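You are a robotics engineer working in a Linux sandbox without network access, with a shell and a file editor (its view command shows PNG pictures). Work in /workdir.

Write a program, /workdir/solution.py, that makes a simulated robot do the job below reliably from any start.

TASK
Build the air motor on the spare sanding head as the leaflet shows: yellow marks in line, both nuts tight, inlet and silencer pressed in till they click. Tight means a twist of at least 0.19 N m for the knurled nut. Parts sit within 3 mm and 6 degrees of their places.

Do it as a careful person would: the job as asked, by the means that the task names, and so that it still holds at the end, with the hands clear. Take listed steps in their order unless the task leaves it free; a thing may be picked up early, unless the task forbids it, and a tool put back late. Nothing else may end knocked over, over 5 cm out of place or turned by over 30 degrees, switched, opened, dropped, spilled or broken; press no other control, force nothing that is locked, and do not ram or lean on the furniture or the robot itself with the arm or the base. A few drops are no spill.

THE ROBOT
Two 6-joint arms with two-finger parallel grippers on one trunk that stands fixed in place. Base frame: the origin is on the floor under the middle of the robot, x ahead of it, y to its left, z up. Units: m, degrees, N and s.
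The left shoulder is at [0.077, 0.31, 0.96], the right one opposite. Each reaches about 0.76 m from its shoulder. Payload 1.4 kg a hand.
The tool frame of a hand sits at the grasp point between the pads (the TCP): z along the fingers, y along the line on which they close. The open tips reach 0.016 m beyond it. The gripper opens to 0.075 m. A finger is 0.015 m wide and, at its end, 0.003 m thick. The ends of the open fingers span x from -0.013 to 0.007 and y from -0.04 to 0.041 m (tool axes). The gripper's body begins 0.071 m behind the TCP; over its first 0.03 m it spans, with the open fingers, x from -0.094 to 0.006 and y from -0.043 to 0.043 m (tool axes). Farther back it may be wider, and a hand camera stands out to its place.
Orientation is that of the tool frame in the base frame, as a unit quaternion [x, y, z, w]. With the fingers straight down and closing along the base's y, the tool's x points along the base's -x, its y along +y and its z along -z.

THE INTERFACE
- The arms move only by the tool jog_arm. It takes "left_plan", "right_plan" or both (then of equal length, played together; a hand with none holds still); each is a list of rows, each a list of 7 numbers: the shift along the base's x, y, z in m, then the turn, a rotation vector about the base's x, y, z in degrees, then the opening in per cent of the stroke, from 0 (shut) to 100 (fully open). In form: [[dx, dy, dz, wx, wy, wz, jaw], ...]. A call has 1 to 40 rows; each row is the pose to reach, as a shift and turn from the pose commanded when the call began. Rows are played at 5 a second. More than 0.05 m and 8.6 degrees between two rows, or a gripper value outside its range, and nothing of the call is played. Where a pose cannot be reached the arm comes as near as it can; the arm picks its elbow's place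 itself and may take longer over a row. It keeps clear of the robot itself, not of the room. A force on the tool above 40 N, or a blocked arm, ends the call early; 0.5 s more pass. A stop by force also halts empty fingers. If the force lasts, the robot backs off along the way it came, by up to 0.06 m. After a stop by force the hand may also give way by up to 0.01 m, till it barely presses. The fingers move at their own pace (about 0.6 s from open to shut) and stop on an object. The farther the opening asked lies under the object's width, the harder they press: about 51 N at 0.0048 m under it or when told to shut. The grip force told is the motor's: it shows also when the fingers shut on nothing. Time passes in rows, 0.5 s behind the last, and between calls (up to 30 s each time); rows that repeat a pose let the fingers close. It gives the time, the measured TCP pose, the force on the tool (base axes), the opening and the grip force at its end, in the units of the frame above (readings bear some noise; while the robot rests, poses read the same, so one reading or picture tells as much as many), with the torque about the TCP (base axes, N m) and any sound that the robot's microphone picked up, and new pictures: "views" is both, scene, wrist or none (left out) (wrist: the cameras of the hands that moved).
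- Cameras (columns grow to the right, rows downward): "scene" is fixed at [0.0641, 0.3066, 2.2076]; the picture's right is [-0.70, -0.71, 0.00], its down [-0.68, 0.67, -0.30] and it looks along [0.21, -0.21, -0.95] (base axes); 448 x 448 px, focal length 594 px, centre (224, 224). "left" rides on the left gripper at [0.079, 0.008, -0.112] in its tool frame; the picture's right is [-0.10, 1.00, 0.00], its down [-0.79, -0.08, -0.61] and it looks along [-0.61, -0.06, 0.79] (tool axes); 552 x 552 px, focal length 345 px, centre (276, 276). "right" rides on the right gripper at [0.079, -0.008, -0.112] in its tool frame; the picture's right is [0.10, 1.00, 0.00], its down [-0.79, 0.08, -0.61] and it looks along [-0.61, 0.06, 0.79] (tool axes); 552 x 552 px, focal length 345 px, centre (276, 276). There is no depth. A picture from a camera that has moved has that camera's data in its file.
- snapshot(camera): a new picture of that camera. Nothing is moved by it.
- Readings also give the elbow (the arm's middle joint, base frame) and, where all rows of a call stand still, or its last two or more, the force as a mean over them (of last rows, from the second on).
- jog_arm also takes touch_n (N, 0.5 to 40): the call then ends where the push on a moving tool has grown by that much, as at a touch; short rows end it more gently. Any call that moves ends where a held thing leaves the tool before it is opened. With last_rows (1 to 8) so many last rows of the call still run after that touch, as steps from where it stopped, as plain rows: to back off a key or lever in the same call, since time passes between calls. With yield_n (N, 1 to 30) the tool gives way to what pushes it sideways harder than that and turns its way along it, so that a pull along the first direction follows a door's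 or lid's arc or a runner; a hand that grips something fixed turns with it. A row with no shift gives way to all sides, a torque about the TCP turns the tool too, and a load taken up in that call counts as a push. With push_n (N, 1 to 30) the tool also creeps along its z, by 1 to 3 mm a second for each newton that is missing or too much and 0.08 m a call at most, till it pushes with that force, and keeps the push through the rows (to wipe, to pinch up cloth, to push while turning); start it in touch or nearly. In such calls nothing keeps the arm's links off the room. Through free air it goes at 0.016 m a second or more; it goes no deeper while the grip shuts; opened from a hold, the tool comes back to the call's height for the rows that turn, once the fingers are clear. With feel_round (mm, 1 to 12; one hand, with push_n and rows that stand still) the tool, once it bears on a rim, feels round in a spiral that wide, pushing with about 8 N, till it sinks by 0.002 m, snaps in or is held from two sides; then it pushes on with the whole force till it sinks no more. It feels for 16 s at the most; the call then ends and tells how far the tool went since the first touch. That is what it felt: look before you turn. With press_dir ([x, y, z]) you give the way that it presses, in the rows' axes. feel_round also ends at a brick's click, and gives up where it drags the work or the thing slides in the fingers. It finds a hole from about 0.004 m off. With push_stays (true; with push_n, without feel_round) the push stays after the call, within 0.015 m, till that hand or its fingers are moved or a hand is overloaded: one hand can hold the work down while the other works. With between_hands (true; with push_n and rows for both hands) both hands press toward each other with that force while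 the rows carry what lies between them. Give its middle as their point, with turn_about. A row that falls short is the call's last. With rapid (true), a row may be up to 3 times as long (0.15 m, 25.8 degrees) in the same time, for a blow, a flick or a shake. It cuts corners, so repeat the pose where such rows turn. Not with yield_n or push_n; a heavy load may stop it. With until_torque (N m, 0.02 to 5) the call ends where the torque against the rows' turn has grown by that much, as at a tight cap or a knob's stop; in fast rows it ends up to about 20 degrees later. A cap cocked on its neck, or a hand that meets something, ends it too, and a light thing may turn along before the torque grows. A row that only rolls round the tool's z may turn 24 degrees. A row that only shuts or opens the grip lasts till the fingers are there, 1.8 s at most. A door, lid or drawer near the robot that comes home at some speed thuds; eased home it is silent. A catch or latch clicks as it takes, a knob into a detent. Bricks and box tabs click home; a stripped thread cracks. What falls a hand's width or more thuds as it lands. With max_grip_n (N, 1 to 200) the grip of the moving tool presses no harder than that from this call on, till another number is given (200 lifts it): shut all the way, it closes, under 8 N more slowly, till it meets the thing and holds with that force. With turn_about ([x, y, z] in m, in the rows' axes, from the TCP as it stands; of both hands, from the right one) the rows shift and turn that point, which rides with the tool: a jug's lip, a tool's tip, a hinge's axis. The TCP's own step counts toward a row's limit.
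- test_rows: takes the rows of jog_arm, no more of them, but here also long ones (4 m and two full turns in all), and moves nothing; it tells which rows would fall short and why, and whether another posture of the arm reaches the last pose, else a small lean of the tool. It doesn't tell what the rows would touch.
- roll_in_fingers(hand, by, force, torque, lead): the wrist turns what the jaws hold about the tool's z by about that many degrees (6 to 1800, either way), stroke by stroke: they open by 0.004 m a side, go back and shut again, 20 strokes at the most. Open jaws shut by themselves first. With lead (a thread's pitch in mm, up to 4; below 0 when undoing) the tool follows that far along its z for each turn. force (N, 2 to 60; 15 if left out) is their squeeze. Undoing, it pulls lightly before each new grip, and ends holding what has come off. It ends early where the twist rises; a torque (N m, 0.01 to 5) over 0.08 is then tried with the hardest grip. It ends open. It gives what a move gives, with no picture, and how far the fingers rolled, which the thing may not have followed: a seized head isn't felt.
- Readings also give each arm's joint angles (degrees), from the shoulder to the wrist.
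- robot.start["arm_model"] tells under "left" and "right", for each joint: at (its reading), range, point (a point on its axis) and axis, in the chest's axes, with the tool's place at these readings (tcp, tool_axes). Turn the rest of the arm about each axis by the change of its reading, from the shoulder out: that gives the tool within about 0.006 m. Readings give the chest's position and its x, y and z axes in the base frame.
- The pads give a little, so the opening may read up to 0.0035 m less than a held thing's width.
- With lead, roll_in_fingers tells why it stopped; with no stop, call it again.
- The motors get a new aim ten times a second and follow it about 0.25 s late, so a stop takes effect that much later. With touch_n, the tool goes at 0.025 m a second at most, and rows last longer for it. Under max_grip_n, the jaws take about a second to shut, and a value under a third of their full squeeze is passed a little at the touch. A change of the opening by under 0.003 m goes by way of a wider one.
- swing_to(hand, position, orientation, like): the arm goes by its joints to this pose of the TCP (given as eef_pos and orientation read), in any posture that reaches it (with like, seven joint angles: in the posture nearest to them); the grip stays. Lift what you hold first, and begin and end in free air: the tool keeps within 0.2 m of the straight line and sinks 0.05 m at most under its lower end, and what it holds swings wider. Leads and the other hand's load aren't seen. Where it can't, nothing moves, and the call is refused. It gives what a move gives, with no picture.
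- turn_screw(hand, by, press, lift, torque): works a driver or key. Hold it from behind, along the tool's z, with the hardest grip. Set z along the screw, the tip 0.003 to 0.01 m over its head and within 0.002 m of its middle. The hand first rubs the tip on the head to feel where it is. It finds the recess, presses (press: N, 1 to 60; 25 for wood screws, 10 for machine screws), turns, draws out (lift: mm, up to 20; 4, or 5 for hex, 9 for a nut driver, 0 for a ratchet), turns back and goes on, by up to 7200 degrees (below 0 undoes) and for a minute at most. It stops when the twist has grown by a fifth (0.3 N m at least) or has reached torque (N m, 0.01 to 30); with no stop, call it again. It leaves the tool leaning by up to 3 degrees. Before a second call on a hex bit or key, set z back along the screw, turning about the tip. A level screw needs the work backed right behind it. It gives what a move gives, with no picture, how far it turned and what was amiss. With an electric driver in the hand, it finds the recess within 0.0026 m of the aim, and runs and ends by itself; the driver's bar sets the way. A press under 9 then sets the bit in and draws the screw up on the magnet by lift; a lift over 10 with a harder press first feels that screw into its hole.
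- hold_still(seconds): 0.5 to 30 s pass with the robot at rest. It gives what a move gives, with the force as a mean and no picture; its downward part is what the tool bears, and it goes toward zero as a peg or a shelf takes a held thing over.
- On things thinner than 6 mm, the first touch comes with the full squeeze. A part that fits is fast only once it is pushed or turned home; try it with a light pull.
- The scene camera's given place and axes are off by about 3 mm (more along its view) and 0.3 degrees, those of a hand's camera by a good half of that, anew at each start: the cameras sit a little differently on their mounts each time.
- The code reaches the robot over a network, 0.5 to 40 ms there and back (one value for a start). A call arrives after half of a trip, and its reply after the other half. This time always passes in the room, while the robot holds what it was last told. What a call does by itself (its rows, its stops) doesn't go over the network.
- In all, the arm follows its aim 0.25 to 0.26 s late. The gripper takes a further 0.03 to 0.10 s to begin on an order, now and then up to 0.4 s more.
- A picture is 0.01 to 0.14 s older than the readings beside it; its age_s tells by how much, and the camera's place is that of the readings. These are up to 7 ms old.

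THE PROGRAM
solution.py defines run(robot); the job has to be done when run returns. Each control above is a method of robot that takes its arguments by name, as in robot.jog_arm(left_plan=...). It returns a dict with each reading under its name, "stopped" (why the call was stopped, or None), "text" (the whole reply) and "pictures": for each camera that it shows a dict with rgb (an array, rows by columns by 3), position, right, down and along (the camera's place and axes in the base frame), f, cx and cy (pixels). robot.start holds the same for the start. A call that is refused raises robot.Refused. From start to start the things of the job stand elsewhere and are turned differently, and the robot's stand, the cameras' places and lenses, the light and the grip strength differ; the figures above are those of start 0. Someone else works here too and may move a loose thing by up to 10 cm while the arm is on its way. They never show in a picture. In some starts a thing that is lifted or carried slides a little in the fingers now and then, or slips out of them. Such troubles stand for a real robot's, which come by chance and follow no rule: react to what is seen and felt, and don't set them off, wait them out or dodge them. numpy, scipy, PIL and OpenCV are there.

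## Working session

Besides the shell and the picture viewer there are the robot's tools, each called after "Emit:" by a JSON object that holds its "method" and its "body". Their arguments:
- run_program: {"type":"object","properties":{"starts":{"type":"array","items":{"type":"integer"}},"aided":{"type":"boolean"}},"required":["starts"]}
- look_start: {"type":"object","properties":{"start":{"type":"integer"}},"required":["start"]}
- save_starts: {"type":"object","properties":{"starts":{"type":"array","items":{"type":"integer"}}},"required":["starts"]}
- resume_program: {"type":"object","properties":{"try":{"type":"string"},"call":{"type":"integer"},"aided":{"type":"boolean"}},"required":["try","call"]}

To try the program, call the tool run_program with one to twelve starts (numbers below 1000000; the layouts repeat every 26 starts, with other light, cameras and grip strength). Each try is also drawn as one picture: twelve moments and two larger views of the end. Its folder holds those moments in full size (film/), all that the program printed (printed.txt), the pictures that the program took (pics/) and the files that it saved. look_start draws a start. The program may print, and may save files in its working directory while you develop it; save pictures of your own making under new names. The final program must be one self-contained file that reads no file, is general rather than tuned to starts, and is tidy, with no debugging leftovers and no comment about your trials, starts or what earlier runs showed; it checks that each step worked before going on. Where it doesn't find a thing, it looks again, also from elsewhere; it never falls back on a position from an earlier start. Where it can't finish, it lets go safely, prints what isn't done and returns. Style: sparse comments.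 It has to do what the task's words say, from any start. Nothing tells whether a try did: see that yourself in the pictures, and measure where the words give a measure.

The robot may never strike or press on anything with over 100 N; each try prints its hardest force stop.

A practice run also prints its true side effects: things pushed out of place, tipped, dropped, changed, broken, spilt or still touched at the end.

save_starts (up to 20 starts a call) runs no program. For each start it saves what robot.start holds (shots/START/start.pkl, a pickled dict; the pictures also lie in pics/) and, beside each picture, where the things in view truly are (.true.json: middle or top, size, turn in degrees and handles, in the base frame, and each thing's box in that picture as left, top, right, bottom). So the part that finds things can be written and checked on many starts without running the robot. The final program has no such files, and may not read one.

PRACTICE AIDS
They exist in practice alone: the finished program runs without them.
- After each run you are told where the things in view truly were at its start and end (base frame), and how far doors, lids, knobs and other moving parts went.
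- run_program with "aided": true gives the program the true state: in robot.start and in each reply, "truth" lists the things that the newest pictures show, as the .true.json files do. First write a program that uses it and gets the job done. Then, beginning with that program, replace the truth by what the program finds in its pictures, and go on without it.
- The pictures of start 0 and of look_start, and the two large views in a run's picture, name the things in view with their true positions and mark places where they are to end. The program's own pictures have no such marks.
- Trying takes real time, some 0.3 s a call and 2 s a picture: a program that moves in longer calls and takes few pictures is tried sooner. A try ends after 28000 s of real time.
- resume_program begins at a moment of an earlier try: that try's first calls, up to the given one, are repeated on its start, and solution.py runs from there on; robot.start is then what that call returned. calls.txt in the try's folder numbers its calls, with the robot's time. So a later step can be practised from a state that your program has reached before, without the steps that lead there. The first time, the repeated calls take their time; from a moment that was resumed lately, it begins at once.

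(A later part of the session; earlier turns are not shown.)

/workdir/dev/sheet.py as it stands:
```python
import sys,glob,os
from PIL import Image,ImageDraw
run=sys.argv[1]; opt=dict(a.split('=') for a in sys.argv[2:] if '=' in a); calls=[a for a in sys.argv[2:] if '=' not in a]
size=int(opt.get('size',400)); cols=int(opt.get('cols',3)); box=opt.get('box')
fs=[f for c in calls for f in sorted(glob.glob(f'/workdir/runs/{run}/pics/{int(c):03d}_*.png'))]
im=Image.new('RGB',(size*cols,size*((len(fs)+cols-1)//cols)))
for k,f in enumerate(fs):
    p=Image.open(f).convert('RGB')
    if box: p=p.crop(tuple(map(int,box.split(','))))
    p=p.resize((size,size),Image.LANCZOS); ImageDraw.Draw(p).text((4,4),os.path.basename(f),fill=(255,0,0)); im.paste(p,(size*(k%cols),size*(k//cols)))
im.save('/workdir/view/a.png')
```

View /workdir/view/a.png

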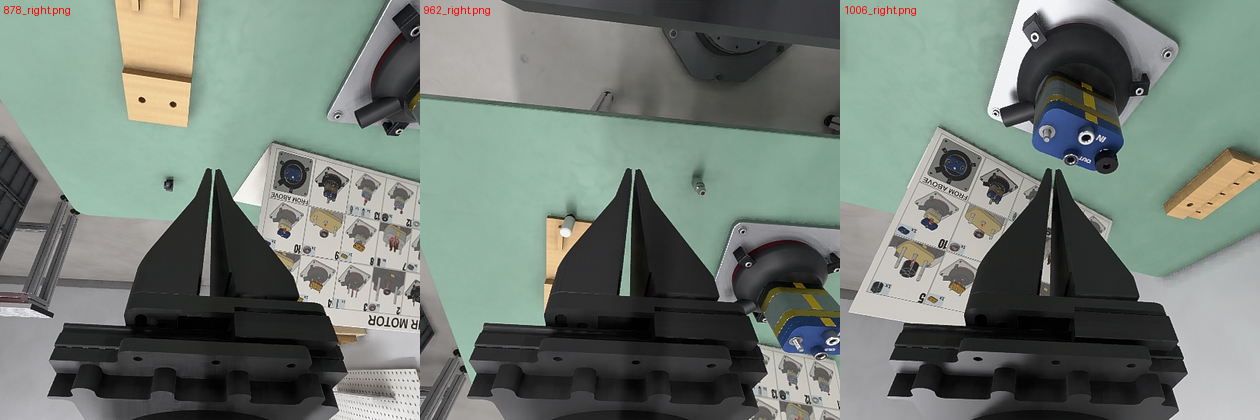

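```bash
cd /workdir; ls runs/045_start181/pics | grep png | sort -n | awk -F_ '$1>735' | sed 's/.png//; s/_left/L/; s/_right/R/' | tr '\n' ' ' | fold -w 220; echo;  awk '$1>1004' runs/045_start181/calls.txt | awk '{printf "%s", ($1%20==0 ? " "$1"@"int($2)":" : "") substr($4,1,2)=="sn"?"":"" ; printf "%s%s", ($1%20==0 ? " "$1"@"int($2)":" : ""), toupper(substr($4,2,1))} END{print ""}' | fold -w 220
```

```text
742L 743R 765L 766R 799L 800R 804R 813L 815L 817L 819L 821L 823L 825L 827L 830R 832R 834R 836R 838R 840R 842R 844R 849R 857L 859L 861L 863L 865L 867L 869L 871L 874R 876R 878R 880R 882R 884R 886R 888R 892R 901L 903L 905L 
907L 909L 911L 913L 915L 918R 920R 922R 924R 926R 928R 930R 932R 936R 945L 947L 949L 951L 953L 955L 957L 959L 962R 964R 966R 968R 970R 972R 974R 976R 979L 981L 983L 985L 987L 989L 991L 993L 996R 998R 1000R 1002R 1004R 10
06R 1008R 1011R 1014R 1016R 1022L 1023R 1032L 1034L 1036L 1038L 1040L 1042L 1044L 1046L 1049R 1051R 1053R 1055R 1057R 1059R 1061R 1063R 1067L 1069L 1071L 1073L 1075L 1077L 1079L 1081L 1084R 1086R 1088R 1090R 1092R 1094R 
1096R 1098R 1101L 1103L 1105L 1107L 1109L 1111L 1113L 1115L 1117L 1119L 1121L 1123L 1126R 1128R 1130R 1133R 1135R 1137R 1139R 1141R 1143R 1145R 1147R 1149R 1153L 1155L 1158L 1165L 1166R 1169L 1170R 1174L 1175R 1179R 1182
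L 1185L 1187L 1189L 1191L 1193L 1195L 1197L 1199L 1202R 1204R 1206R 1208R 1210R 1212R 1214R 1216R 1219L 1221L 1223L 1225L 1227L 1229L 1231L 1233L 1236R 1238R 1240R 1242R 1244R 1246R 1248R 1250R 1254L 1256L 1258L 1260L 12
62L 1264L 1266L 1268L 1271R 1273R 1275R 1277R 1279R 1281R 1283R 1285R 1288L 1290L 1292L 1294L 1296L 1298L 1300L 1302L 1305R 1307R 1309R 1311R 1313R 1315R 1317R 1319R 1322L 1324L 1326L 1328L 1330L 1332L 1334L 1336L 1340R 
1342R 1344R 1346R 1348R 1350R 1352R 1354R 1357L 1359L 1361L 1363L 1365L 1367L 1369L 1371L 1373L 1375L 1377L 1379L 1382R 1384R 1386R 1388R 1390R 1392R 1394R 1396R 1398R 1400R 1402R 1404R 1408L 1410L 1412L 1414L 1416L 1418
L 1420L 1422L 1425R 1427R 1429R 1431R 1433R 1435R 1437R 1439R 1442L 1444L 1446L 1448L 1450L 1452L 1454L 1456L 1459R 1461R 1463R 1465R 1467R 1469R 1471R 1473R 1476L 1478L 1480L 1482L 1484L 1486L 1488L 1490L 1493L 1495L 14
97L 1499L 1502R 1504R 1506R 1508R 1510R 1512R 1514R 1516R 1518R 1520R 1522R 1524R 1527L 1529L 1531L 1533L 1535L 1537L 1539L 1541L 1544R 1546R 1548R 1550R 1552R 1554R 1556R 1558R 1561L 1564L 1566L 1568L 1570L 1572L 1574L 
1576L 1579R 1581R 1583R 1585R 1587R 1589R 1591R 1593R 1596L 1598L 1600L 1602L 1604L 1606L 1608L 1610L 1613R 1615R 1617R 1619R 1621R 1623R 1625R 1627R 
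ONONONONONONONO 1020@1861:NOONONONONONONONONOO 1040@1898:NONONONONONONONONONO 1060@1917:NONOONONONONONONONON 1080@1938:ONONONONOOONONOONOOO 1100@2006:OOONNOONNOOONNOONOON 1120@2047:OONONONONONONONONOON 1140@2066:ONONONON
ONONONOONONO 1160@2104:NONONONONONOONONONON 1180@2123:ONONONONOONONONONONO 1200@2160:NONONOONONONONONONON 1220@2179:ONOONONONONONONONONO 1240@2218:ONONONONONONONONOONO 1260@2254:NONONONONONONOONONON 1280@2273:ONONONONONO
ONONONONO 1300@2309:NONONONONONONONOONON 1320@2331:ONONONONONONONONONON 1340@2357:OONONONONONONONONOON 1360@2405:ONONONONONONONOONONO 1380@2453:NONONONONONOONONONON 1400@2472:ONONONONOONONONONONO 1420@2510:NONONONONONONO
ONONON 1440@2532:ONONONONONONONONONOO 1460@2587:NONONONONONONONOONON 1480@2605:ONONONONONONOONONONO 1500@2653:NONONONONOONONONONON 1520@2672:ONONONOONONONONONONO 1540@2709:NONOONONONONONONONON 1560@2729:O
```

```bash
cd /workdir; python3 dev/sheet.py 045_start181 804 849 892 936 1011 1014 1016 1022 1023 1153 1155 1158 1165 1166 1169 1170 1174 1175 1179 1182 size=320 cols=5 box=126,126,426,426
```

```text
(no output)
```

View /workdir/view/a.png

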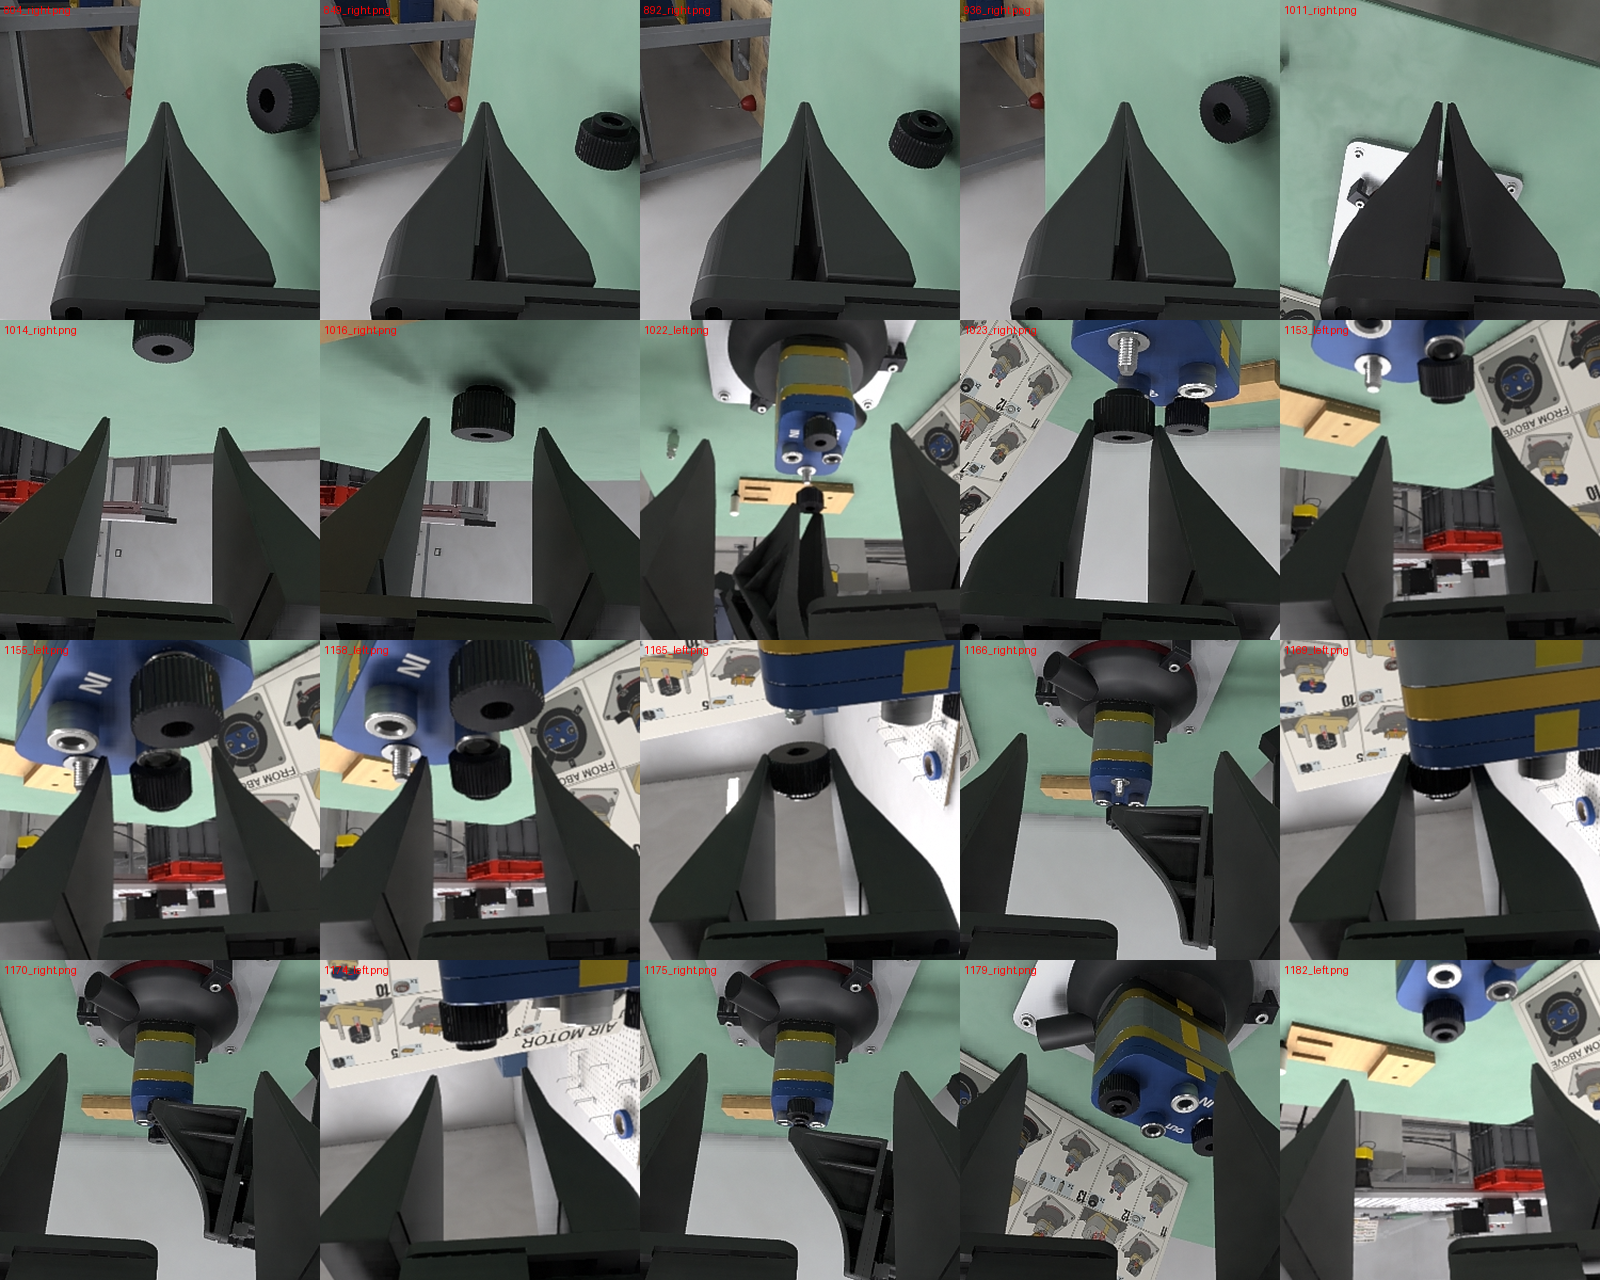

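```bash
cd /workdir; cat src/c_parts.py src/gg_find.py
```

```text
# ---------------------------------------------------------------- the things on the table

SEAT, STUD_TOP, STUD_Y, RIB = 70, 151, 36, 8
SCREWS = np.array([[86 * x, 86 * y, 16.3] for x, y in ((1, 1), (1, -1), (-1, -1), (-1, 1))]
                  + [[84 * np.cos(a * DEG), 84 * np.sin(a * DEG), 40.3] for a in (0, 120, 240)]) * MM
BROWN = np.array([1.0, -1.4, 0.4], np.float32)


def slab(height, hole=4.7):
    holes = [ring(hole, z, 0, y, face) for y in (STUD_Y, -STUD_Y) for z, face in ((height, "t"), (0, "b"))]
    return [Prism(28.8, 46.8, 14.3, 0.1, height - 0.1)] + holes


def rotor_slots(z, normal):
    lines = []
    for k in range(5):
        a, b, c, d = apply(rot_z(72 * k * DEG), [[19.5, 1.9, z], [8.8, 1.9, z], [8.8, -1.9, z], [19.5, -1.9, z]])
        lines += [(a, b, normal), (b, c, normal), (c, d, normal)]
    return lines


STUDS = Shape([p for y in (STUD_Y, -STUD_Y) for p in (disc(3.95, SEAT, STUD_TOP - 2, 0, y, "s"), ring(2.6, STUD_TOP, 0, y))])
HEAD = Shape(
    [Prism(99.7, 99.7, 14, 0, 9.9, edges="t"), disc(74, 10, 36, edges=""), disc(64, 36, 48, edges=""),
     disc(50, 48, 58.5, edges="t"), Prism(28.8, 46.8, 14.3, 58.5, SEAT, edges="t"),
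     ring(13.3, SEAT)]
    + [Prism(30, half, 1, 52 - rise, 52 + rise, 59, -49, -40, edges="") for half, rise in ((12.5, 5), (9.5, 9.5), (5, 13))]
    + [Prism(13, 8, 0.1, 10, 35, 81 * np.cos(a * DEG), 81 * np.sin(a * DEG), a, edges="") for a in (0, 120, 240)]
    + STUDS.prisms, 4)

SHAPES = {
    "bearing": Shape([disc(12.85, 0.2, 7.8)] + [ring(r, z, face=face) for r in (10.85, 7.4) for z, face in ((7.8, "t"), (0.2, "b"))]),
    "shaft": Shape([disc(4.8, 2, 68, edges="s"), disc(3.7, 0, 70, edges="tb")]),
    "plate": Shape(slab(10) + [ring(5.8, 10), ring(5.8, 0, face="b")], 3),
    "rotor": Shape([disc(19.85, 0, 29.8), ring(5.5, 29.8), ring(5.5, 0, face="b")], 2, rotor_slots(29.8, UP) + rotor_slots(0, -UP)),
    "cylinder": Shape(slab(30, 4.5) + [ring(22.95, 30, 2.1), ring(22.95, 0, 2.1, face="b")], 3),
    "vane": Shape([Prism(5.3, 1.45, 0.3, 0, 29.8)], 1.2, tint=BROWN),
    "cover": Shape(slab(16, 4.9) + [disc(8.2, 16, 26.5, 16), disc(8.2, 16, 26.5, -16),
                                    ring(4.3, 26.6, 16), ring(4.3, 26.6, -16)], 3),
    "washer": Shape([disc(8.5, 0, 1.8, edges="t"), ring(4.5, 1.8), ring(4.5, 0, face="b")], 1.5),
    "nut": Shape([disc(12.1, 5, 18), disc(8, 0, 5, edges="b"), ring(4.2, 18)]),
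    "inlet": Shape([disc(3.8, 0.2, 10, edges="bs"), disc(7.4, 10, 26), disc(5.9, 26, 32, edges="ts"), disc(5.7, 36.5, 39, edges="s"),
                    disc(4, 32, 44, edges="t"), ring(2.65, 44)], 1.5),
    "silencer": Shape([disc(3.7, 0.3, 10, edges="bs"), disc(7.9, 10, 15), disc(7.9, 15, 46, edges="ts"), disc(6, 46, 48, edges="t")], 1.5),
    "block": Shape([Prism(85, 27.5, 0.1, 0, 18, 0, 22.5), Prism(85, 22.5, 0.1, 0, 28, 0, -27.5)], 5),
    "board": Shape([Prism(62.5, 45, 0.1, 0, 8, -37.5), Prism(37.5, 45, 0.1, 0, 21, 62.5)]
                   + [p for y in (22, -22) for p in (Prism(22, 4, 0.1, 8, 8 + RIB, -68, y, edges="t"), ring(5, 21, 62, y))], 5),
    "leaflet": Shape([Prism(151, 210, 0.1, -1, 0, 151, edges="t")], 10),
}
LEAFLET_LEAN = shift(-0.073, 0, 0.003) @ rot_y(-61 * DEG)
ROUND = ("bearing", "shaft", "washer", "nut", "inlet", "silencer")
FITTINGS = ("inlet", "silencer")
TIPPY = ("shaft", "vane") + FITTINGS
THICKNESS = {"bearing": 8, "plate": 10, "cylinder": 30, "cover": 26.5, "vane": 3}
ROTOR_TOP = Shape([ring(19.85, 29.8), ring(5.5, 29.8)], 1.2, rotor_slots(29.8, UP))


def resting(shape, turned):
    """The pose in which a shape that is turned so touches the ground, its middle over the origin."""
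    T = pose((0, 0, 0), turned[:3, :3]) @ shift(z=-shape.height / 2)
    return shift(z=-apply(T, shape.cloud)[:, 2].min()) @ T


def lying(shape, angle=90):
    return resting(shape, rot_x(angle * DEG))


def on_edge(kind, T):
    return kind in THICKNESS and abs(T[2, 0]) > 0.6


def awry(part):
    """Whether a flat part stands on its edge or lies on its back."""
    return on_edge(part.kind, part.pose) or part.kind in THICKNESS and toppled(part.pose) == 180


# ---------------------------------------------------------------- the hand

FULL_OPENING = 0.075
FINGERTIP = np.array([0, 0, 16 * MM])
# Sections of a finger: z, front x, back x, thickness at the front and at the back.
FINGER = [(15.5, 6, -6.8, 2.7, 2.7), (-12, 6, -28, 7.7, 5), (-52, 6, -75, 22.5, 10)]
FINGER_OUTLINE = Shape([], 1.0, [(np.multiply(a, [1, side, 1]), np.multiply(b, [1, side, 1]), (1, 0, 0)) for side in (1, -1) for a, b in (
    ((5.5, 44.34, -9.1), (5.5, 40.33, 13.4)), ((5.5, 37.5, 14.9), (5.5, 39.5, 14.9)),
    ((1.5, 37.5, 14.9), (-6.5, 37.5, 14.9)), ((-9.95, 37.5, 10.9), (-28.7, 37.5, -15.1)))])


def box(xs, ys, zs):
    return np.array(list(itertools.product(xs, ys, zs))) * MM


@functools.lru_cache(None)
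def hand_at(half_millimetres):
    half, pieces = half_millimetres / 4, []
    for side, sections in itertools.product((1, -1), zip(FINGER, FINGER[1:])):
        pieces.append(MM * np.array([[x, side * (half + y), z] for z, front, back, thick, thin in sections
                                     for x, y in ((front, 0), (front, thick), (back, 0), (back, thin))]))
    flanges = [box((-94, 6), (side * half, side * (half + 24)), (-52, -71)) for side in (1, -1)]
    return Hulls(pieces + flanges + [box((-94, 6), (-43, 43), (-71, -101))])


def hand_shape(opening):
    return hand_at(round(2 * opening / MM))
# ---------------------------------------------------------------- finding the things on the table

TABLE_CHROMA, CELL = -0.2 - 0.13j, 2.5 * MM
# Hue (degrees), saturation and lightness over the table's: the range of each.
MATERIALS = {
    "green": ((-175, -120), (0.16, 0.4), (-1, 0.4)), "wood": ((-68, -45), (0.25, 0.7), (-0.8, 1)),
    "gold": ((-97, -69), (0.25, 9), (-1, 1)), "blue": ((85, 150), (0.15, 9), (-9, 1)),
    "red": ((-28, 20), (0.15, 9), (-9, 1)), "brown": ((-60, -20), (0.3, 9), (-9, -0.45)),
    "black": ((-999, 999), (-1, 0.18), (-9, -0.35)), "white": ((-999, 999), (-1, 0.16), (-0.1, 1)),
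    "metal": ((-999, 999), (-1, 0.16), (-0.9, 1)), "dim": ((-999, 999), (-1, 0.33), (-1, -0.14)),
}
# How many there are of each, its material, the height (mm) at which it is looked for, and how telling its colour is.
STOCK = {
    "leaflet": (1, "metal", 0, 0.6), "block": (1, "wood", 17, 0.4), "board": (1, "wood", 7, 0.4),
    "plate": (2, "gold", 9, 0.4), "cover": (1, "blue", 15, 0.4), "cylinder": (1, "metal", 29, 0.3),
    "rotor": (1, "black", 28, 0.3), "bearing": (2, "red", 7, 2), "nut": (2, "black", 16, 0.35),
    "silencer": (1, "white", 45, 0.35), "shaft": (1, "metal", 66, 0.2), "vane": (5, "brown", 27, 0.35),
    "inlet": (1, "metal", 39, 0.3), "washer": (2, "metal", 1, 0.2),
}
SLOTS = {
    ("block", "vane"): [shift(x * MM, 22 * MM, 6 * MM) @ rot_z(90 * DEG) for x in range(-64, 65, 32)],
    ("block", "shaft"): [shift(40 * MM, -27.5 * MM, 6 * MM)],
    ("board", "washer"): [shift(-68 * MM, y * MM, 16 * MM) for y in (22, -22)],
}
# Where a part bears its yellow mark or its lettering.
MARKS = {"cylinder": box((-26.5, -24), (-4, 0, 4), (30,)), "cover": box((-18, -15, 15, 18), (16, 19, 22), (16,))}
# Round, bright spots that are no washers.
LOOKALIKES = {"head": SCREWS, "cover": box((-16, 16), (0,), (26.5,)), "bearing": box((0,), (0,), (8,))}
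GUESSES = {"rotor": (0, 18, 36, 54), **dict.fromkeys(("block", "board", "cylinder", "cover"), (0, 180))}
TOPPLES, REVERSIBLE = TIPPY + ("rotor", "nut"), ("shaft", "vane", "rotor")


def chroma(logs):
    return logs[..., 0] - logs[..., 1] + 1j * (logs[..., 2] - logs[..., 1])


def likeness(logs, material):
    colour, result = chroma(logs), 1.0
    for value, (low, high), soft in zip((np.angle(colour) / DEG, np.abs(colour), logs[..., 1]), MATERIALS[material], (8, 0.08, 0.3)):
        result = result * np.clip(np.minimum(value - low, high - value) / soft + 0.5, 0, 1)
    return result


def balanced(views):
    """Those of one camera's views that show the green table top, which serves as their white balance."""
    samples = [2 * np.log(view.tones[view.clear][::7]) for view in views]
    colours = chroma(np.vstack(samples))
    greenest = colours[np.argsort((colours / TABLE_CHROMA).real)[-len(colours) // 3:]]
    for view, logs in zip(views, samples):
        green = np.abs(chroma(logs) - np.median(greenest.real) - 1j * np.median(greenest.imag)) < 0.09
        if green.mean() > 0.05:
            view.balance = np.median(logs[green], axis=0) - [TABLE_CHROMA.real, 0, TABLE_CHROMA.imag]
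            view.open = view.clear.copy()
            yield view


def stances(kind, any_stance):
    """How a thing may rest: each stance with the height at which it is looked for and the turns to try (degrees)."""
    shape = SHAPES[kind]
    found = [(LEAFLET_LEAN if kind == "leaflet" else np.eye(4), STOCK[kind][2] * MM, GUESSES.get(kind, (0,)))]
    if kind in TOPPLES:
        found.append((lying(shape), 0.8 * lying(shape)[2, 3], (0, 180)))
    if kind == "nut":
        found += [(lying(shape, NUT_LEAN), 0.012, range(0, 360, 36)), (lying(shape, 180), 0.012, (0,))]
    if kind == "vane" or kind in THICKNESS and any_stance:
        edgewise = [resting(shape, rot_y(angle * DEG)) for angle in (90, -90)[:1 + (kind in MARKS)]]
        found += [(stance, 1.8 * stance[2, 3], (0, 180)) for stance in edgewise]
    if kind in MARKS and any_stance:
        found.append((lying(shape, 180), shape.height - MM, (0, 180)))
    return found


class Chart:
    """The table from above, put together from many views."""

    def __init__(self, views):
        self.views, self.things = [], []
        self.grid = np.stack(np.meshgrid(np.arange(0.1, 0.95, CELL), np.arange(-0.75, 0.75, CELL), TABLE_Z, indexing="ij"), -1)[:, :, 0]
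        for _, group in itertools.groupby(views, lambda view: view.arm):
            self.views += balanced(list(group))
        green = cv2.morphologyEx(np.uint8(self.layer("green", 0)[0] > 0.5), cv2.MORPH_OPEN, np.ones((7, 7)))
        if not green.any():
            raise Failure("the table was not found")
        self.table = cv2.fillConvexPoly(0 * green, cv2.convexHull(cv2.findNonZero(green)), 1) > 0

    def average(self, points, measure):
        """A measure of the colour at the points, near views counting more, and how well each point is seen."""
        total, weights = np.zeros(len(points)), np.full(len(points), 0.1)
        for view in self.views:
            columns, rows = np.clip(view.project(points) + 0.5, 0, 2 * view.centre).astype(int).T
            seen = view.open[rows, columns]
            weight = (0.4 / norm(points[seen] - view.camera[:3, 3])) ** 3
            total[seen] += weight * measure(2 * np.log(view.tones[rows[seen], columns[seen]]) - view.balance)
            weights[seen] += weight
        return total / weights, 1 - 0.1 / weights

    def layer(self, material, height):
        """How much each cell looks like the material and how much unlike it, at a height over what stands there."""
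        like, seen = self.average(self.grid.reshape(-1, 3) + height * UP, lambda logs: likeness(logs, material))
        return np.float32([like, seen - like]).reshape(2, *self.grid.shape[:2])

    def add(self, thing, tallest=0.033):
        """Enters a thing: it masks what lies behind it or, up to that height, becomes ground that others may lie on."""
        self.things.append(thing)
        for prism in thing.shape.solids:
            corners = apply(thing.pose, np.vstack([prism.outline(8 * MM)[0] + z * UP for z in (prism.z0, prism.z1)]))
            top = corners[:, 2].max()
            if top > TABLE_Z + tallest and thing.kind not in TIPPY:
                for view in self.views:
                    view.open &= ~view.covered([corners], 4)
            elif tilt_of(thing.pose) < 0.1 and thing.kind not in TIPPY + ("washer",) and prism not in STUDS.prisms:
                over = prism.flat_gap(apply(prism.into @ inv(thing.pose), self.grid)) < 0
                self.grid[over, 2] = np.maximum(self.grid[over, 2], top)

    def candidates(self, points, material, height):
        """Level poses at which a patch of the material has the outline of the points above that height."""
        def footprint(yaw, depth):
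            chosen = apply(rot_z(yaw), points[points[:, 2] < height + depth])
            hull = cv2.convexHull(np.round(16 * (chosen[:, 1::-1] / CELL + half)).astype(np.int32))
            return cv2.fillConvexPoly(np.zeros((2 * half + 1,) * 2, np.uint8), hull, 1, shift=4)

        (like, unlike), points = self.layer(material, height), points[points[:, 2] >= height]
        reach = norm(points[:, :2]).max()
        half = int(reach / CELL) + 6
        best, best_yaw = np.zeros_like(like), np.zeros_like(like)
        for yaw in np.arange(-90, 90, 400 / half) * DEG if reach > 0.55 * np.ptp(points[:, :2], axis=0).min() else [0.0]:
            inside = footprint(yaw, 0.1)
            around = (np.abs(cv2.distanceTransform(1 - inside, cv2.DIST_L2, 3) - 3) < 1.6) & (footprint(yaw, 1) == 0)
            stray, clean = (cv2.filter2D(layer, -1, around / around.sum()) for layer in (like, unlike))
            response = cv2.filter2D(like * self.table, -1, inside / inside.sum()) * (1.1 * clean / (stray + clean + 0.15)) ** 2
            best_yaw[response > best], best = yaw, np.maximum(best, response)
        peaks = np.argwhere((best == cv2.dilate(best, np.ones((half, half)))) & (best > 0.05))
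        peaks = sorted(map(tuple, peaks), key=lambda cell: -best[cell])
        return [(best[cell], shift(*self.grid[cell]) @ rot_z(float(best_yaw[cell]))) for cell in peaks]

    def witnesses(self, thing, count=5):
        """The views that show a thing best, each knowing what may hide it."""
        def merit(view):
            columns, rows = np.clip(view.project(thing.cloud[::5]), 0, 2 * view.centre).astype(int).T
            return view.open[rows, columns].mean() / norm(thing.middle - view.camera[:3, 3]) ** 2

        views = sorted((view for view in self.views if merit(view) > 0), key=merit)[-count:]
        for view in views:
            view.screens = screens(view, thing, self.things)
        return views

    def examine(self, thing, reach):
        """Fits a thing within reach of its pose. Returns how well the pictures bear it out."""
        T, shape = thing.pose, thing.shape
        views, angular = self.witnesses(thing), thing.kind not in ROUND or toppled(T) % 180 > 0
        ticks = np.linspace(-reach, reach, 11)
        moves = np.array(list(itertools.product(ticks, ticks, [0], ticks[1::2] / max(shape.reach, 0.025) if angular else [0])))
        scores = edge_scores(views, shape, T, moves)
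        x, y, _, yaw = moves[scores.argmax()]
        thing.pose = Fit(views, shape, T, spread(reach / MM, 0, 0, 8 * angular), (3, 2), nudged(T, np.array([x, y, 0, 0, 0, yaw]))).pose
        fits = [Fit([view], shape, thing.pose, spread(2, 1, 0, 0), (2, 1.5), search([view], shape, thing.pose, 3.1 * MM, MM)[0])
                for view in views]
        thing.why = scores.max(), sum(fit.support * fit.count for fit in fits) / (15 + sum(fit.count for fit in fits)), sum(fit.count for fit in fits)  #D
        return sum(fit.support * fit.count for fit in fits) / (15 + sum(fit.count for fit in fits))

    def find(self, kind, count, any_stance):
        """Adds the likeliest things of a kind. Returns whether there are so many."""
        self.all = []  #D
        for merit, thing in sorted(self.possible(kind, count, any_stance), key=lambda find: -find[0]) if count else ():
            self.all.append((merit, thing)); thing.merit = merit  #D
            if merit > 0.66 and count and not self.taken(thing):
                if kind in REVERSIBLE and thing.pose[:2, 2] @ (thing.pose[:2, 3] - [0, np.copysign(0.2, thing.pose[1, 3])]) < -MM:
                    thing.pose = thing.pose @ shift(z=thing.shape.height) @ rot_y(np.pi)
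                self.add(thing)
                count -= 1
        return not count

    def mark_shown(self, thing):
        """How plainly, from 0 to 1, a part shows its mark where its pose has it."""
        if toppled(thing.pose) == 180:
            return 0.6
        here, opposite = (self.average(apply(thing.pose @ rot_z(a), MARKS[thing.kind]), lambda logs: logs[:, 0] - logs[:, 2])[0].mean()
                          for a in (0, np.pi))
        thing.mark = here - opposite  #D
        return np.interp(here - opposite, (0.03, 0.22, 0.6), (0, 0.9, 1))

    def taken(self, thing):
        for other in self.things if thing.kind == "washer" else ():
            if other.kind in LOOKALIKES and norm((apply(other.pose, LOOKALIKES[other.kind]) - thing.middle)[:, :2]).min() < 9 * MM:
                return True
        return any(overlap(thing, other) for other in self.things if norm(thing.middle - other.middle) < other.shape.reach + 0.1)

    def possible(self, kind, count, any_stance):
        """Things of a kind that may be there, each with its merit."""
        shape, (_, material, _, weight) = SHAPES[kind], STOCK[kind]
        for holder in self.things:
            for slot in SLOTS.get((holder.kind, kind), ()):
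                thing = Thing(kind, holder.pose @ slot)
                if not self.taken(thing):
                    merit = self.examine(thing, 1.5 * MM)
                    thing.why += (-1,)  #D
                    count -= int(merit > 0.45)
                    yield merit + 0.25, thing
        materials = [material] + ["dim"] * (kind in ("inlet", "shaft"))
        for (stance, level, yaws), material in itertools.product(stances(kind, any_stance) * (count > 0), materials):
            found = self.candidates(apply(stance, shape.cloud), material, level)
            free = ((response, place) for response, place in found if not self.taken(Thing(kind, place @ stance)))
            for (response, place), yaw in itertools.product(itertools.islice(free, count + (3 if shape.reach > 0.01 else 6)), yaws):
                thing = Thing(kind, place @ rot_z(yaw * DEG) @ stance)
                merit = self.examine(thing, 6 * MM + 0.05 * shape.reach + shape.height * (toppled(stance) % 180) / 900)
                thing.why += (response,)  #D
                if kind in MARKS:
                    merit -= 0.45 * (1 - self.mark_shown(thing))
                yield merit + min(weight * response, 0.35), thing


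def overlap(a, b):
    """Whether one of two things lies for a good part inside the other, which is no holder of it."""
    skin = MM * (4 if a.kind == b.kind == "vane" else -0.5 if a.kind != b.kind and (b.built or b.kind == "head") else 0.5)
    shares = [(u.shape.distance(apply(inv(u.pose), v.cloud[::3])) < skin).mean() for u, v in ((a, b), (b, a))]
    return max(shares) > 0.3 and (b.kind, a.kind) not in SLOTS
```

```bash
cd /workdir; ls runs/045_start180/pics | grep png | sort -n | awk -F_ '$1>270 && $1<480' | sed 's/.png//; s/_left/L/; s/_right/R/' | tr '\n' ' ' | fold -w 220; echo; cat src/j_grasps.py
```

```text
271L 272R 276L 277R 278L 279R 281L 283L 285L 292L 293R 296L 297R 299L 300R 304L 305R 306L 307R 310L 312L 314L 323L 327L 329L 331L 333L 335L 337L 339L 341L 344R 346R 348R 350R 352R 354R 357R 359R 363L 365L 367L 377L 380L 
383L 385L 393L 394R 396L 397R 400L 401R 405L 406R 407L 408R 414L 417L 419L 421L 423L 425L 427L 430L 432L 435R 437R 439R 441R 443R 445R 447R 449R 453L 456L 458L 460L 462L 464L 466L 468L 470L 473R 475R 477R 479R 
# ---------------------------------------------------------------- choosing grasps

# width and height of the fingertips (mm), squeeze (N), weight (N), angle after which the part looks the same (degrees)
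Grip = collections.namedtuple("Grip", "width height squeeze weight symmetry")
GRIPS = {
    "bearing": Grip(26, 3.5, 45, 0.3, 0), "shaft": Grip(10, 44, 25, 0.4, 0), "plate": Grip(58, 2.5, 45, 3.9, 180),
    "rotor": Grip(40, 10, 30, 2.2, 0), "cylinder": Grip(58, 10, 45, 2.8, 360), "vane": Grip(10.8, 22, 30, 0, 180),
    "cover": Grip(58, 4, 45, 2.1, 360), "washer": Grip(17, -6, 18, 0, 0), "nut": Grip(24.5, 7, 20, 0.2, 0),
    "inlet": Grip(15, 15, 40, 0.2, 0), "silencer": Grip(16, 18, 40, 0.1, 0),
}
PRESS_RADII = {"bearing": 9.5, "plate": 20, "rotor": 14, "cylinder": 26.5, "cover": 21, "washer": 6.5, "nut": 8}
Grasp = collections.namedtuple("Grasp", "score arm tool opening")
WORKABLE, GOOD, FAR = 0.3, 0.9, 0.54


def grip_width(kind, T):
    return MM * (THICKNESS[kind] if on_edge(kind, T) else GRIPS[kind].width)


def heading(arm, point):
    return np.arctan2(*(point - arm_base(arm.hand))[1::-1])


def distance_from(arm, point):
    return norm((point - arm_base(arm.hand))[:2])


def spins(kind, T, arm, step=15):
    """The turns about a part's axis that leave it as it is; for a round part they set out from the arm's heading."""
    if toppled(T) % 180:
        return [np.eye(4)]
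    first = 0 if GRIPS[kind].symmetry else heading(arm, T[:3, 3]) - yaw_of(T)
    return [rot_z(first + a * DEG) for a in range(0, 360, GRIPS[kind].symmetry or step)]


def pinch(height, pitch, offset=0.0, azimuth=np.pi / 2, inset=3.5):
    """The tool's pose, in a part's frame, with the lowest corner of the fingertips at that height.

    Leaning fingers reach so many millimetres farther, which keeps the part's axis well within their pads.
    """
    along = inset * MM * np.clip(pitch / (25 * DEG), -1, 1)
    lift = 6 * MM * np.sin(abs(pitch)) - along * np.sin(pitch)
    return shift(0, offset, height + lift) @ tool_turn(azimuth, pitch) @ shift(-along, 0, -FINGERTIP[2])


def overview(hold):
    """How well the hand's camera still looks down on the motor when it holds an upright part so."""
    return np.interp(np.arctan2(-hold[2, 0], -hold[2, 2]) / DEG, (53, 68), (1, 0.15))


def holds(kind, fallen=0):
    """Ways to hold a part that stands or has fallen over, each with a factor that tells how well it is liked."""
    grip = GRIPS[kind]
    if fallen:
        stance = lying(SHAPES[kind], fallen)
        _, y, z = apply(stance, (grip.height + 3) * MM * UP)
        found = [(inv(stance) @ pinch(max(z - 6 * MM, 0.2 * MM), pitch * DEG, y, azimuth * DEG), 1 - abs(pitch) / 300)
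                 for pitch in range(-35, 46, 5) for azimuth in (90, -90)]
        return [(hold, liking * (overview(hold) if kind == "vane" else 1)) for hold, liking in found]
    if kind == "washer":
        return [(pinch(height * MM, pitch * DEG), liking * (1 - abs(pitch) / 300 - max(pitch - 15, 0) / 70))
                for pitch in range(-40, 46, 5) for height, liking in ((grip.height, 1), (0.5, 0.4))]
    offsets = (0, -10, 10, -20, 20) if grip.width > 50 else (0,)
    azimuths = (90, -90) if grip.symmetry == 360 else (90,)
    lifts = (0, 6) if kind in FITTINGS + ("rotor", "cylinder") else (0, 4.5) if kind == "nut" else (0,)
    inset = {"shaft": 7.5, "silencer": 7, "inlet": 5}.get(kind, 3.5)
    return [(pinch((grip.height + lift) * MM, pitch * DEG, offset * MM, azimuth * DEG, inset),
             (1 - (offset / 32) ** 2 - abs(pitch) / 300) * (1 - lift / 24))
            for pitch, offset, azimuth, lift in itertools.product(range(-40, 61, 5), offsets, azimuths, lifts)]


def righting(part):
    """Holds on a part that lies awry, and ways to turn it so far that it drops onto its underside when let go."""
    if on_edge(part.kind, part.pose):
        across = part.pose[:3, 1 if part.kind == "vane" else 2]
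        leans, height = [40 * unit(np.cross(across, UP))], max(GRIPS[part.kind].width / 2 - 18, -1.5)
    else:
        across = part.pose[:3, 0]
        leans, height = [108 * across, -108 * across], -2
    level = inv(part.pose) @ shift(*part.middle) @ rot_z(np.arctan2(across[1], across[0]))
    return ([(level @ pinch(height * MM, pitch * DEG, 0, azimuth * DEG), 1.0) for pitch in range(-40, 51, 10) for azimuth in (90, -90)],
            [turned_about(part.pose, part.middle, lean * DEG) for lean in leans])


def best_pick(space, kind, T, hold):
    """The best way to take a part at T with the given hold."""
    best, width = Grasp(0.0, space.arm, None, 0), grip_width(kind, T)
    for spin in spins(kind, T, space.arm, 5 if distance_from(space.arm, T[:3, 3]) > FAR else 15):
        tool = T @ spin @ hold
        for play, liking in ((18 * MM, 1.0), (9 * MM, 0.6)):
            opening = min(width + play, FULL_OPENING)
            score = liking * space.comfort(tool, opening)
            for rise in (0.015, 0.035):
                if score > best.score:
                    q = space.arm.reach(shift(z=rise) @ tool)
                    score = min(score, liking * space.clearance(q, opening, footing=True))
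            if score > best.score and kind == "washer":
                score = min(score, 1.5 * space.clearance(space.arm.inverse(tool), width - 2 * MM, footing=True))
                score *= 1 if space.grounded(tool, opening) else 0.3
            if score > best.score:
                best = Grasp(score, space.arm, tool, opening)
            if score > 1.2 or score <= -1:
                break
    return best


class Place:
    """Where a part is to go: its pose there, how far above that it first meets something, and how far it may slide alone.

    onward lists moves that the hand must be able to make with the part before it lets go.
    """

    def __init__(self, kind, T, entry=0.0, drops=(0,), mate=None, onward=()):
        self.kind, self.pose, self.entry, self.drops = kind, T, entry * MM, np.array(drops) * MM
        self.mate, self.onward = mate, onward

    def best(self, space, hold, step=15):
        """The score, the part's pose and the drop of the best way to bring it here with the given hold."""
        best = 0.0, None, 0.0
        opening = grip_width(self.kind, self.pose)
        for spin in spins(self.kind, self.pose, space.arm, step):
            tool = self.pose @ spin @ hold
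            above = space.comfort(shift(z=self.entry + 10 * MM) @ tool, opening)
            for drop in self.drops:
                liking = 1 - (drop - self.drops[0]) / 0.07
                score = liking * above
                for move in (np.eye(4), *self.onward):
                    if score > best[0]:
                        score = min(score, liking * space.comfort(shift(z=drop) @ move @ tool, opening))
                if score > best[0]:
                    best = score, self.pose @ spin, drop
        return best


RELEASE = 3.2 * MM


def place_scores(spaces, place, fallen=0):
    """The holds that can bring a part to the place, the best first: (score, space, hold)."""
    scored = [(liking * place.best(space, hold)[0], space, hold) for space in spaces for hold, liking in holds(place.kind, fallen)]
    return sorted((s for s in scored if s[0] > WORKABLE), key=lambda s: -s[0])


def both(a, b):
    return 0.0 if min(a, b) <= 0 else (2 / (a ** -3 + b ** -3)) ** (1 / 3)


def direct_grasp(kind, T, scored, floor=0.0):
    """The best grasp of a part at T among the scored holds."""
    best = Grasp(floor, None, None, 0)
    for score, space, hold in scored:
        if both(score, 2) <= best.score:
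            break
        grasp = best_pick(space, kind, T, hold)
        if both(score, grasp.score) > best.score:
            best = grasp._replace(score=both(score, grasp.score))
    return best


def best_touch(spaces, points):
    """How shut fingers best bear on all the points from above; the tool's pose is given for a point at the origin."""
    best = Grasp(0.0, None, None, 0)
    for space, yaw, pitch in itertools.product(spaces, range(-60, 61, 15), range(-20, 61, 10)):
        hold = pinch(0, pitch * DEG, 0, yaw * DEG + heading(space.arm, points[0]))
        score = liking = 1.6 * (1 - abs(pitch) / 200 - abs(yaw) / 600)
        for point in points:
            if score > best.score:
                score = min(score, liking / 1.6 * space.comfort(shift(*point) @ hold, 0))
        if score > best.score:
            best = Grasp(score, space.arm, hold, 0)
    return best


def best_sweep(spaces, seat, opening):
    """The arm, the hold and the two ends of the widest arc through which a nut over the seat can be turned."""
    sweeps = []
    for space, pitch in itertools.product(spaces, range(0, 51, 5)):
        hold = pinch(GRIPS["nut"].height * MM, pitch * DEG, 0, heading(space.arm, seat))

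        def free(angle):
            tools = [shift(*(seat + z * UP)) @ rot_z(angle) @ hold for z in (0, 8 * MM)]
            return all(space.arm.inverse(T)[2] > 46 * DEG and space.comfort(T, opening) > 0.5 for T in tools)

        ends = [max(itertools.takewhile(free, way * np.arange(0, 81, 5) * DEG), key=abs, default=0.0) for way in (-1, 1)]
        sweeps.append((ends[1] - ends[0] - pitch ** 2 / 50 * DEG, space.arm, hold, *ends))
    return max(sweeps, key=lambda sweep: sweep[0])[1:]
```

```bash
cd /workdir; python3 dev/sheet.py 045_start180 281 283 285 310 312 314 323 363 365 367 377 380 383 385 414 453 size=400 cols=4 box=86,26,466,406
```

```text
(no output)
```

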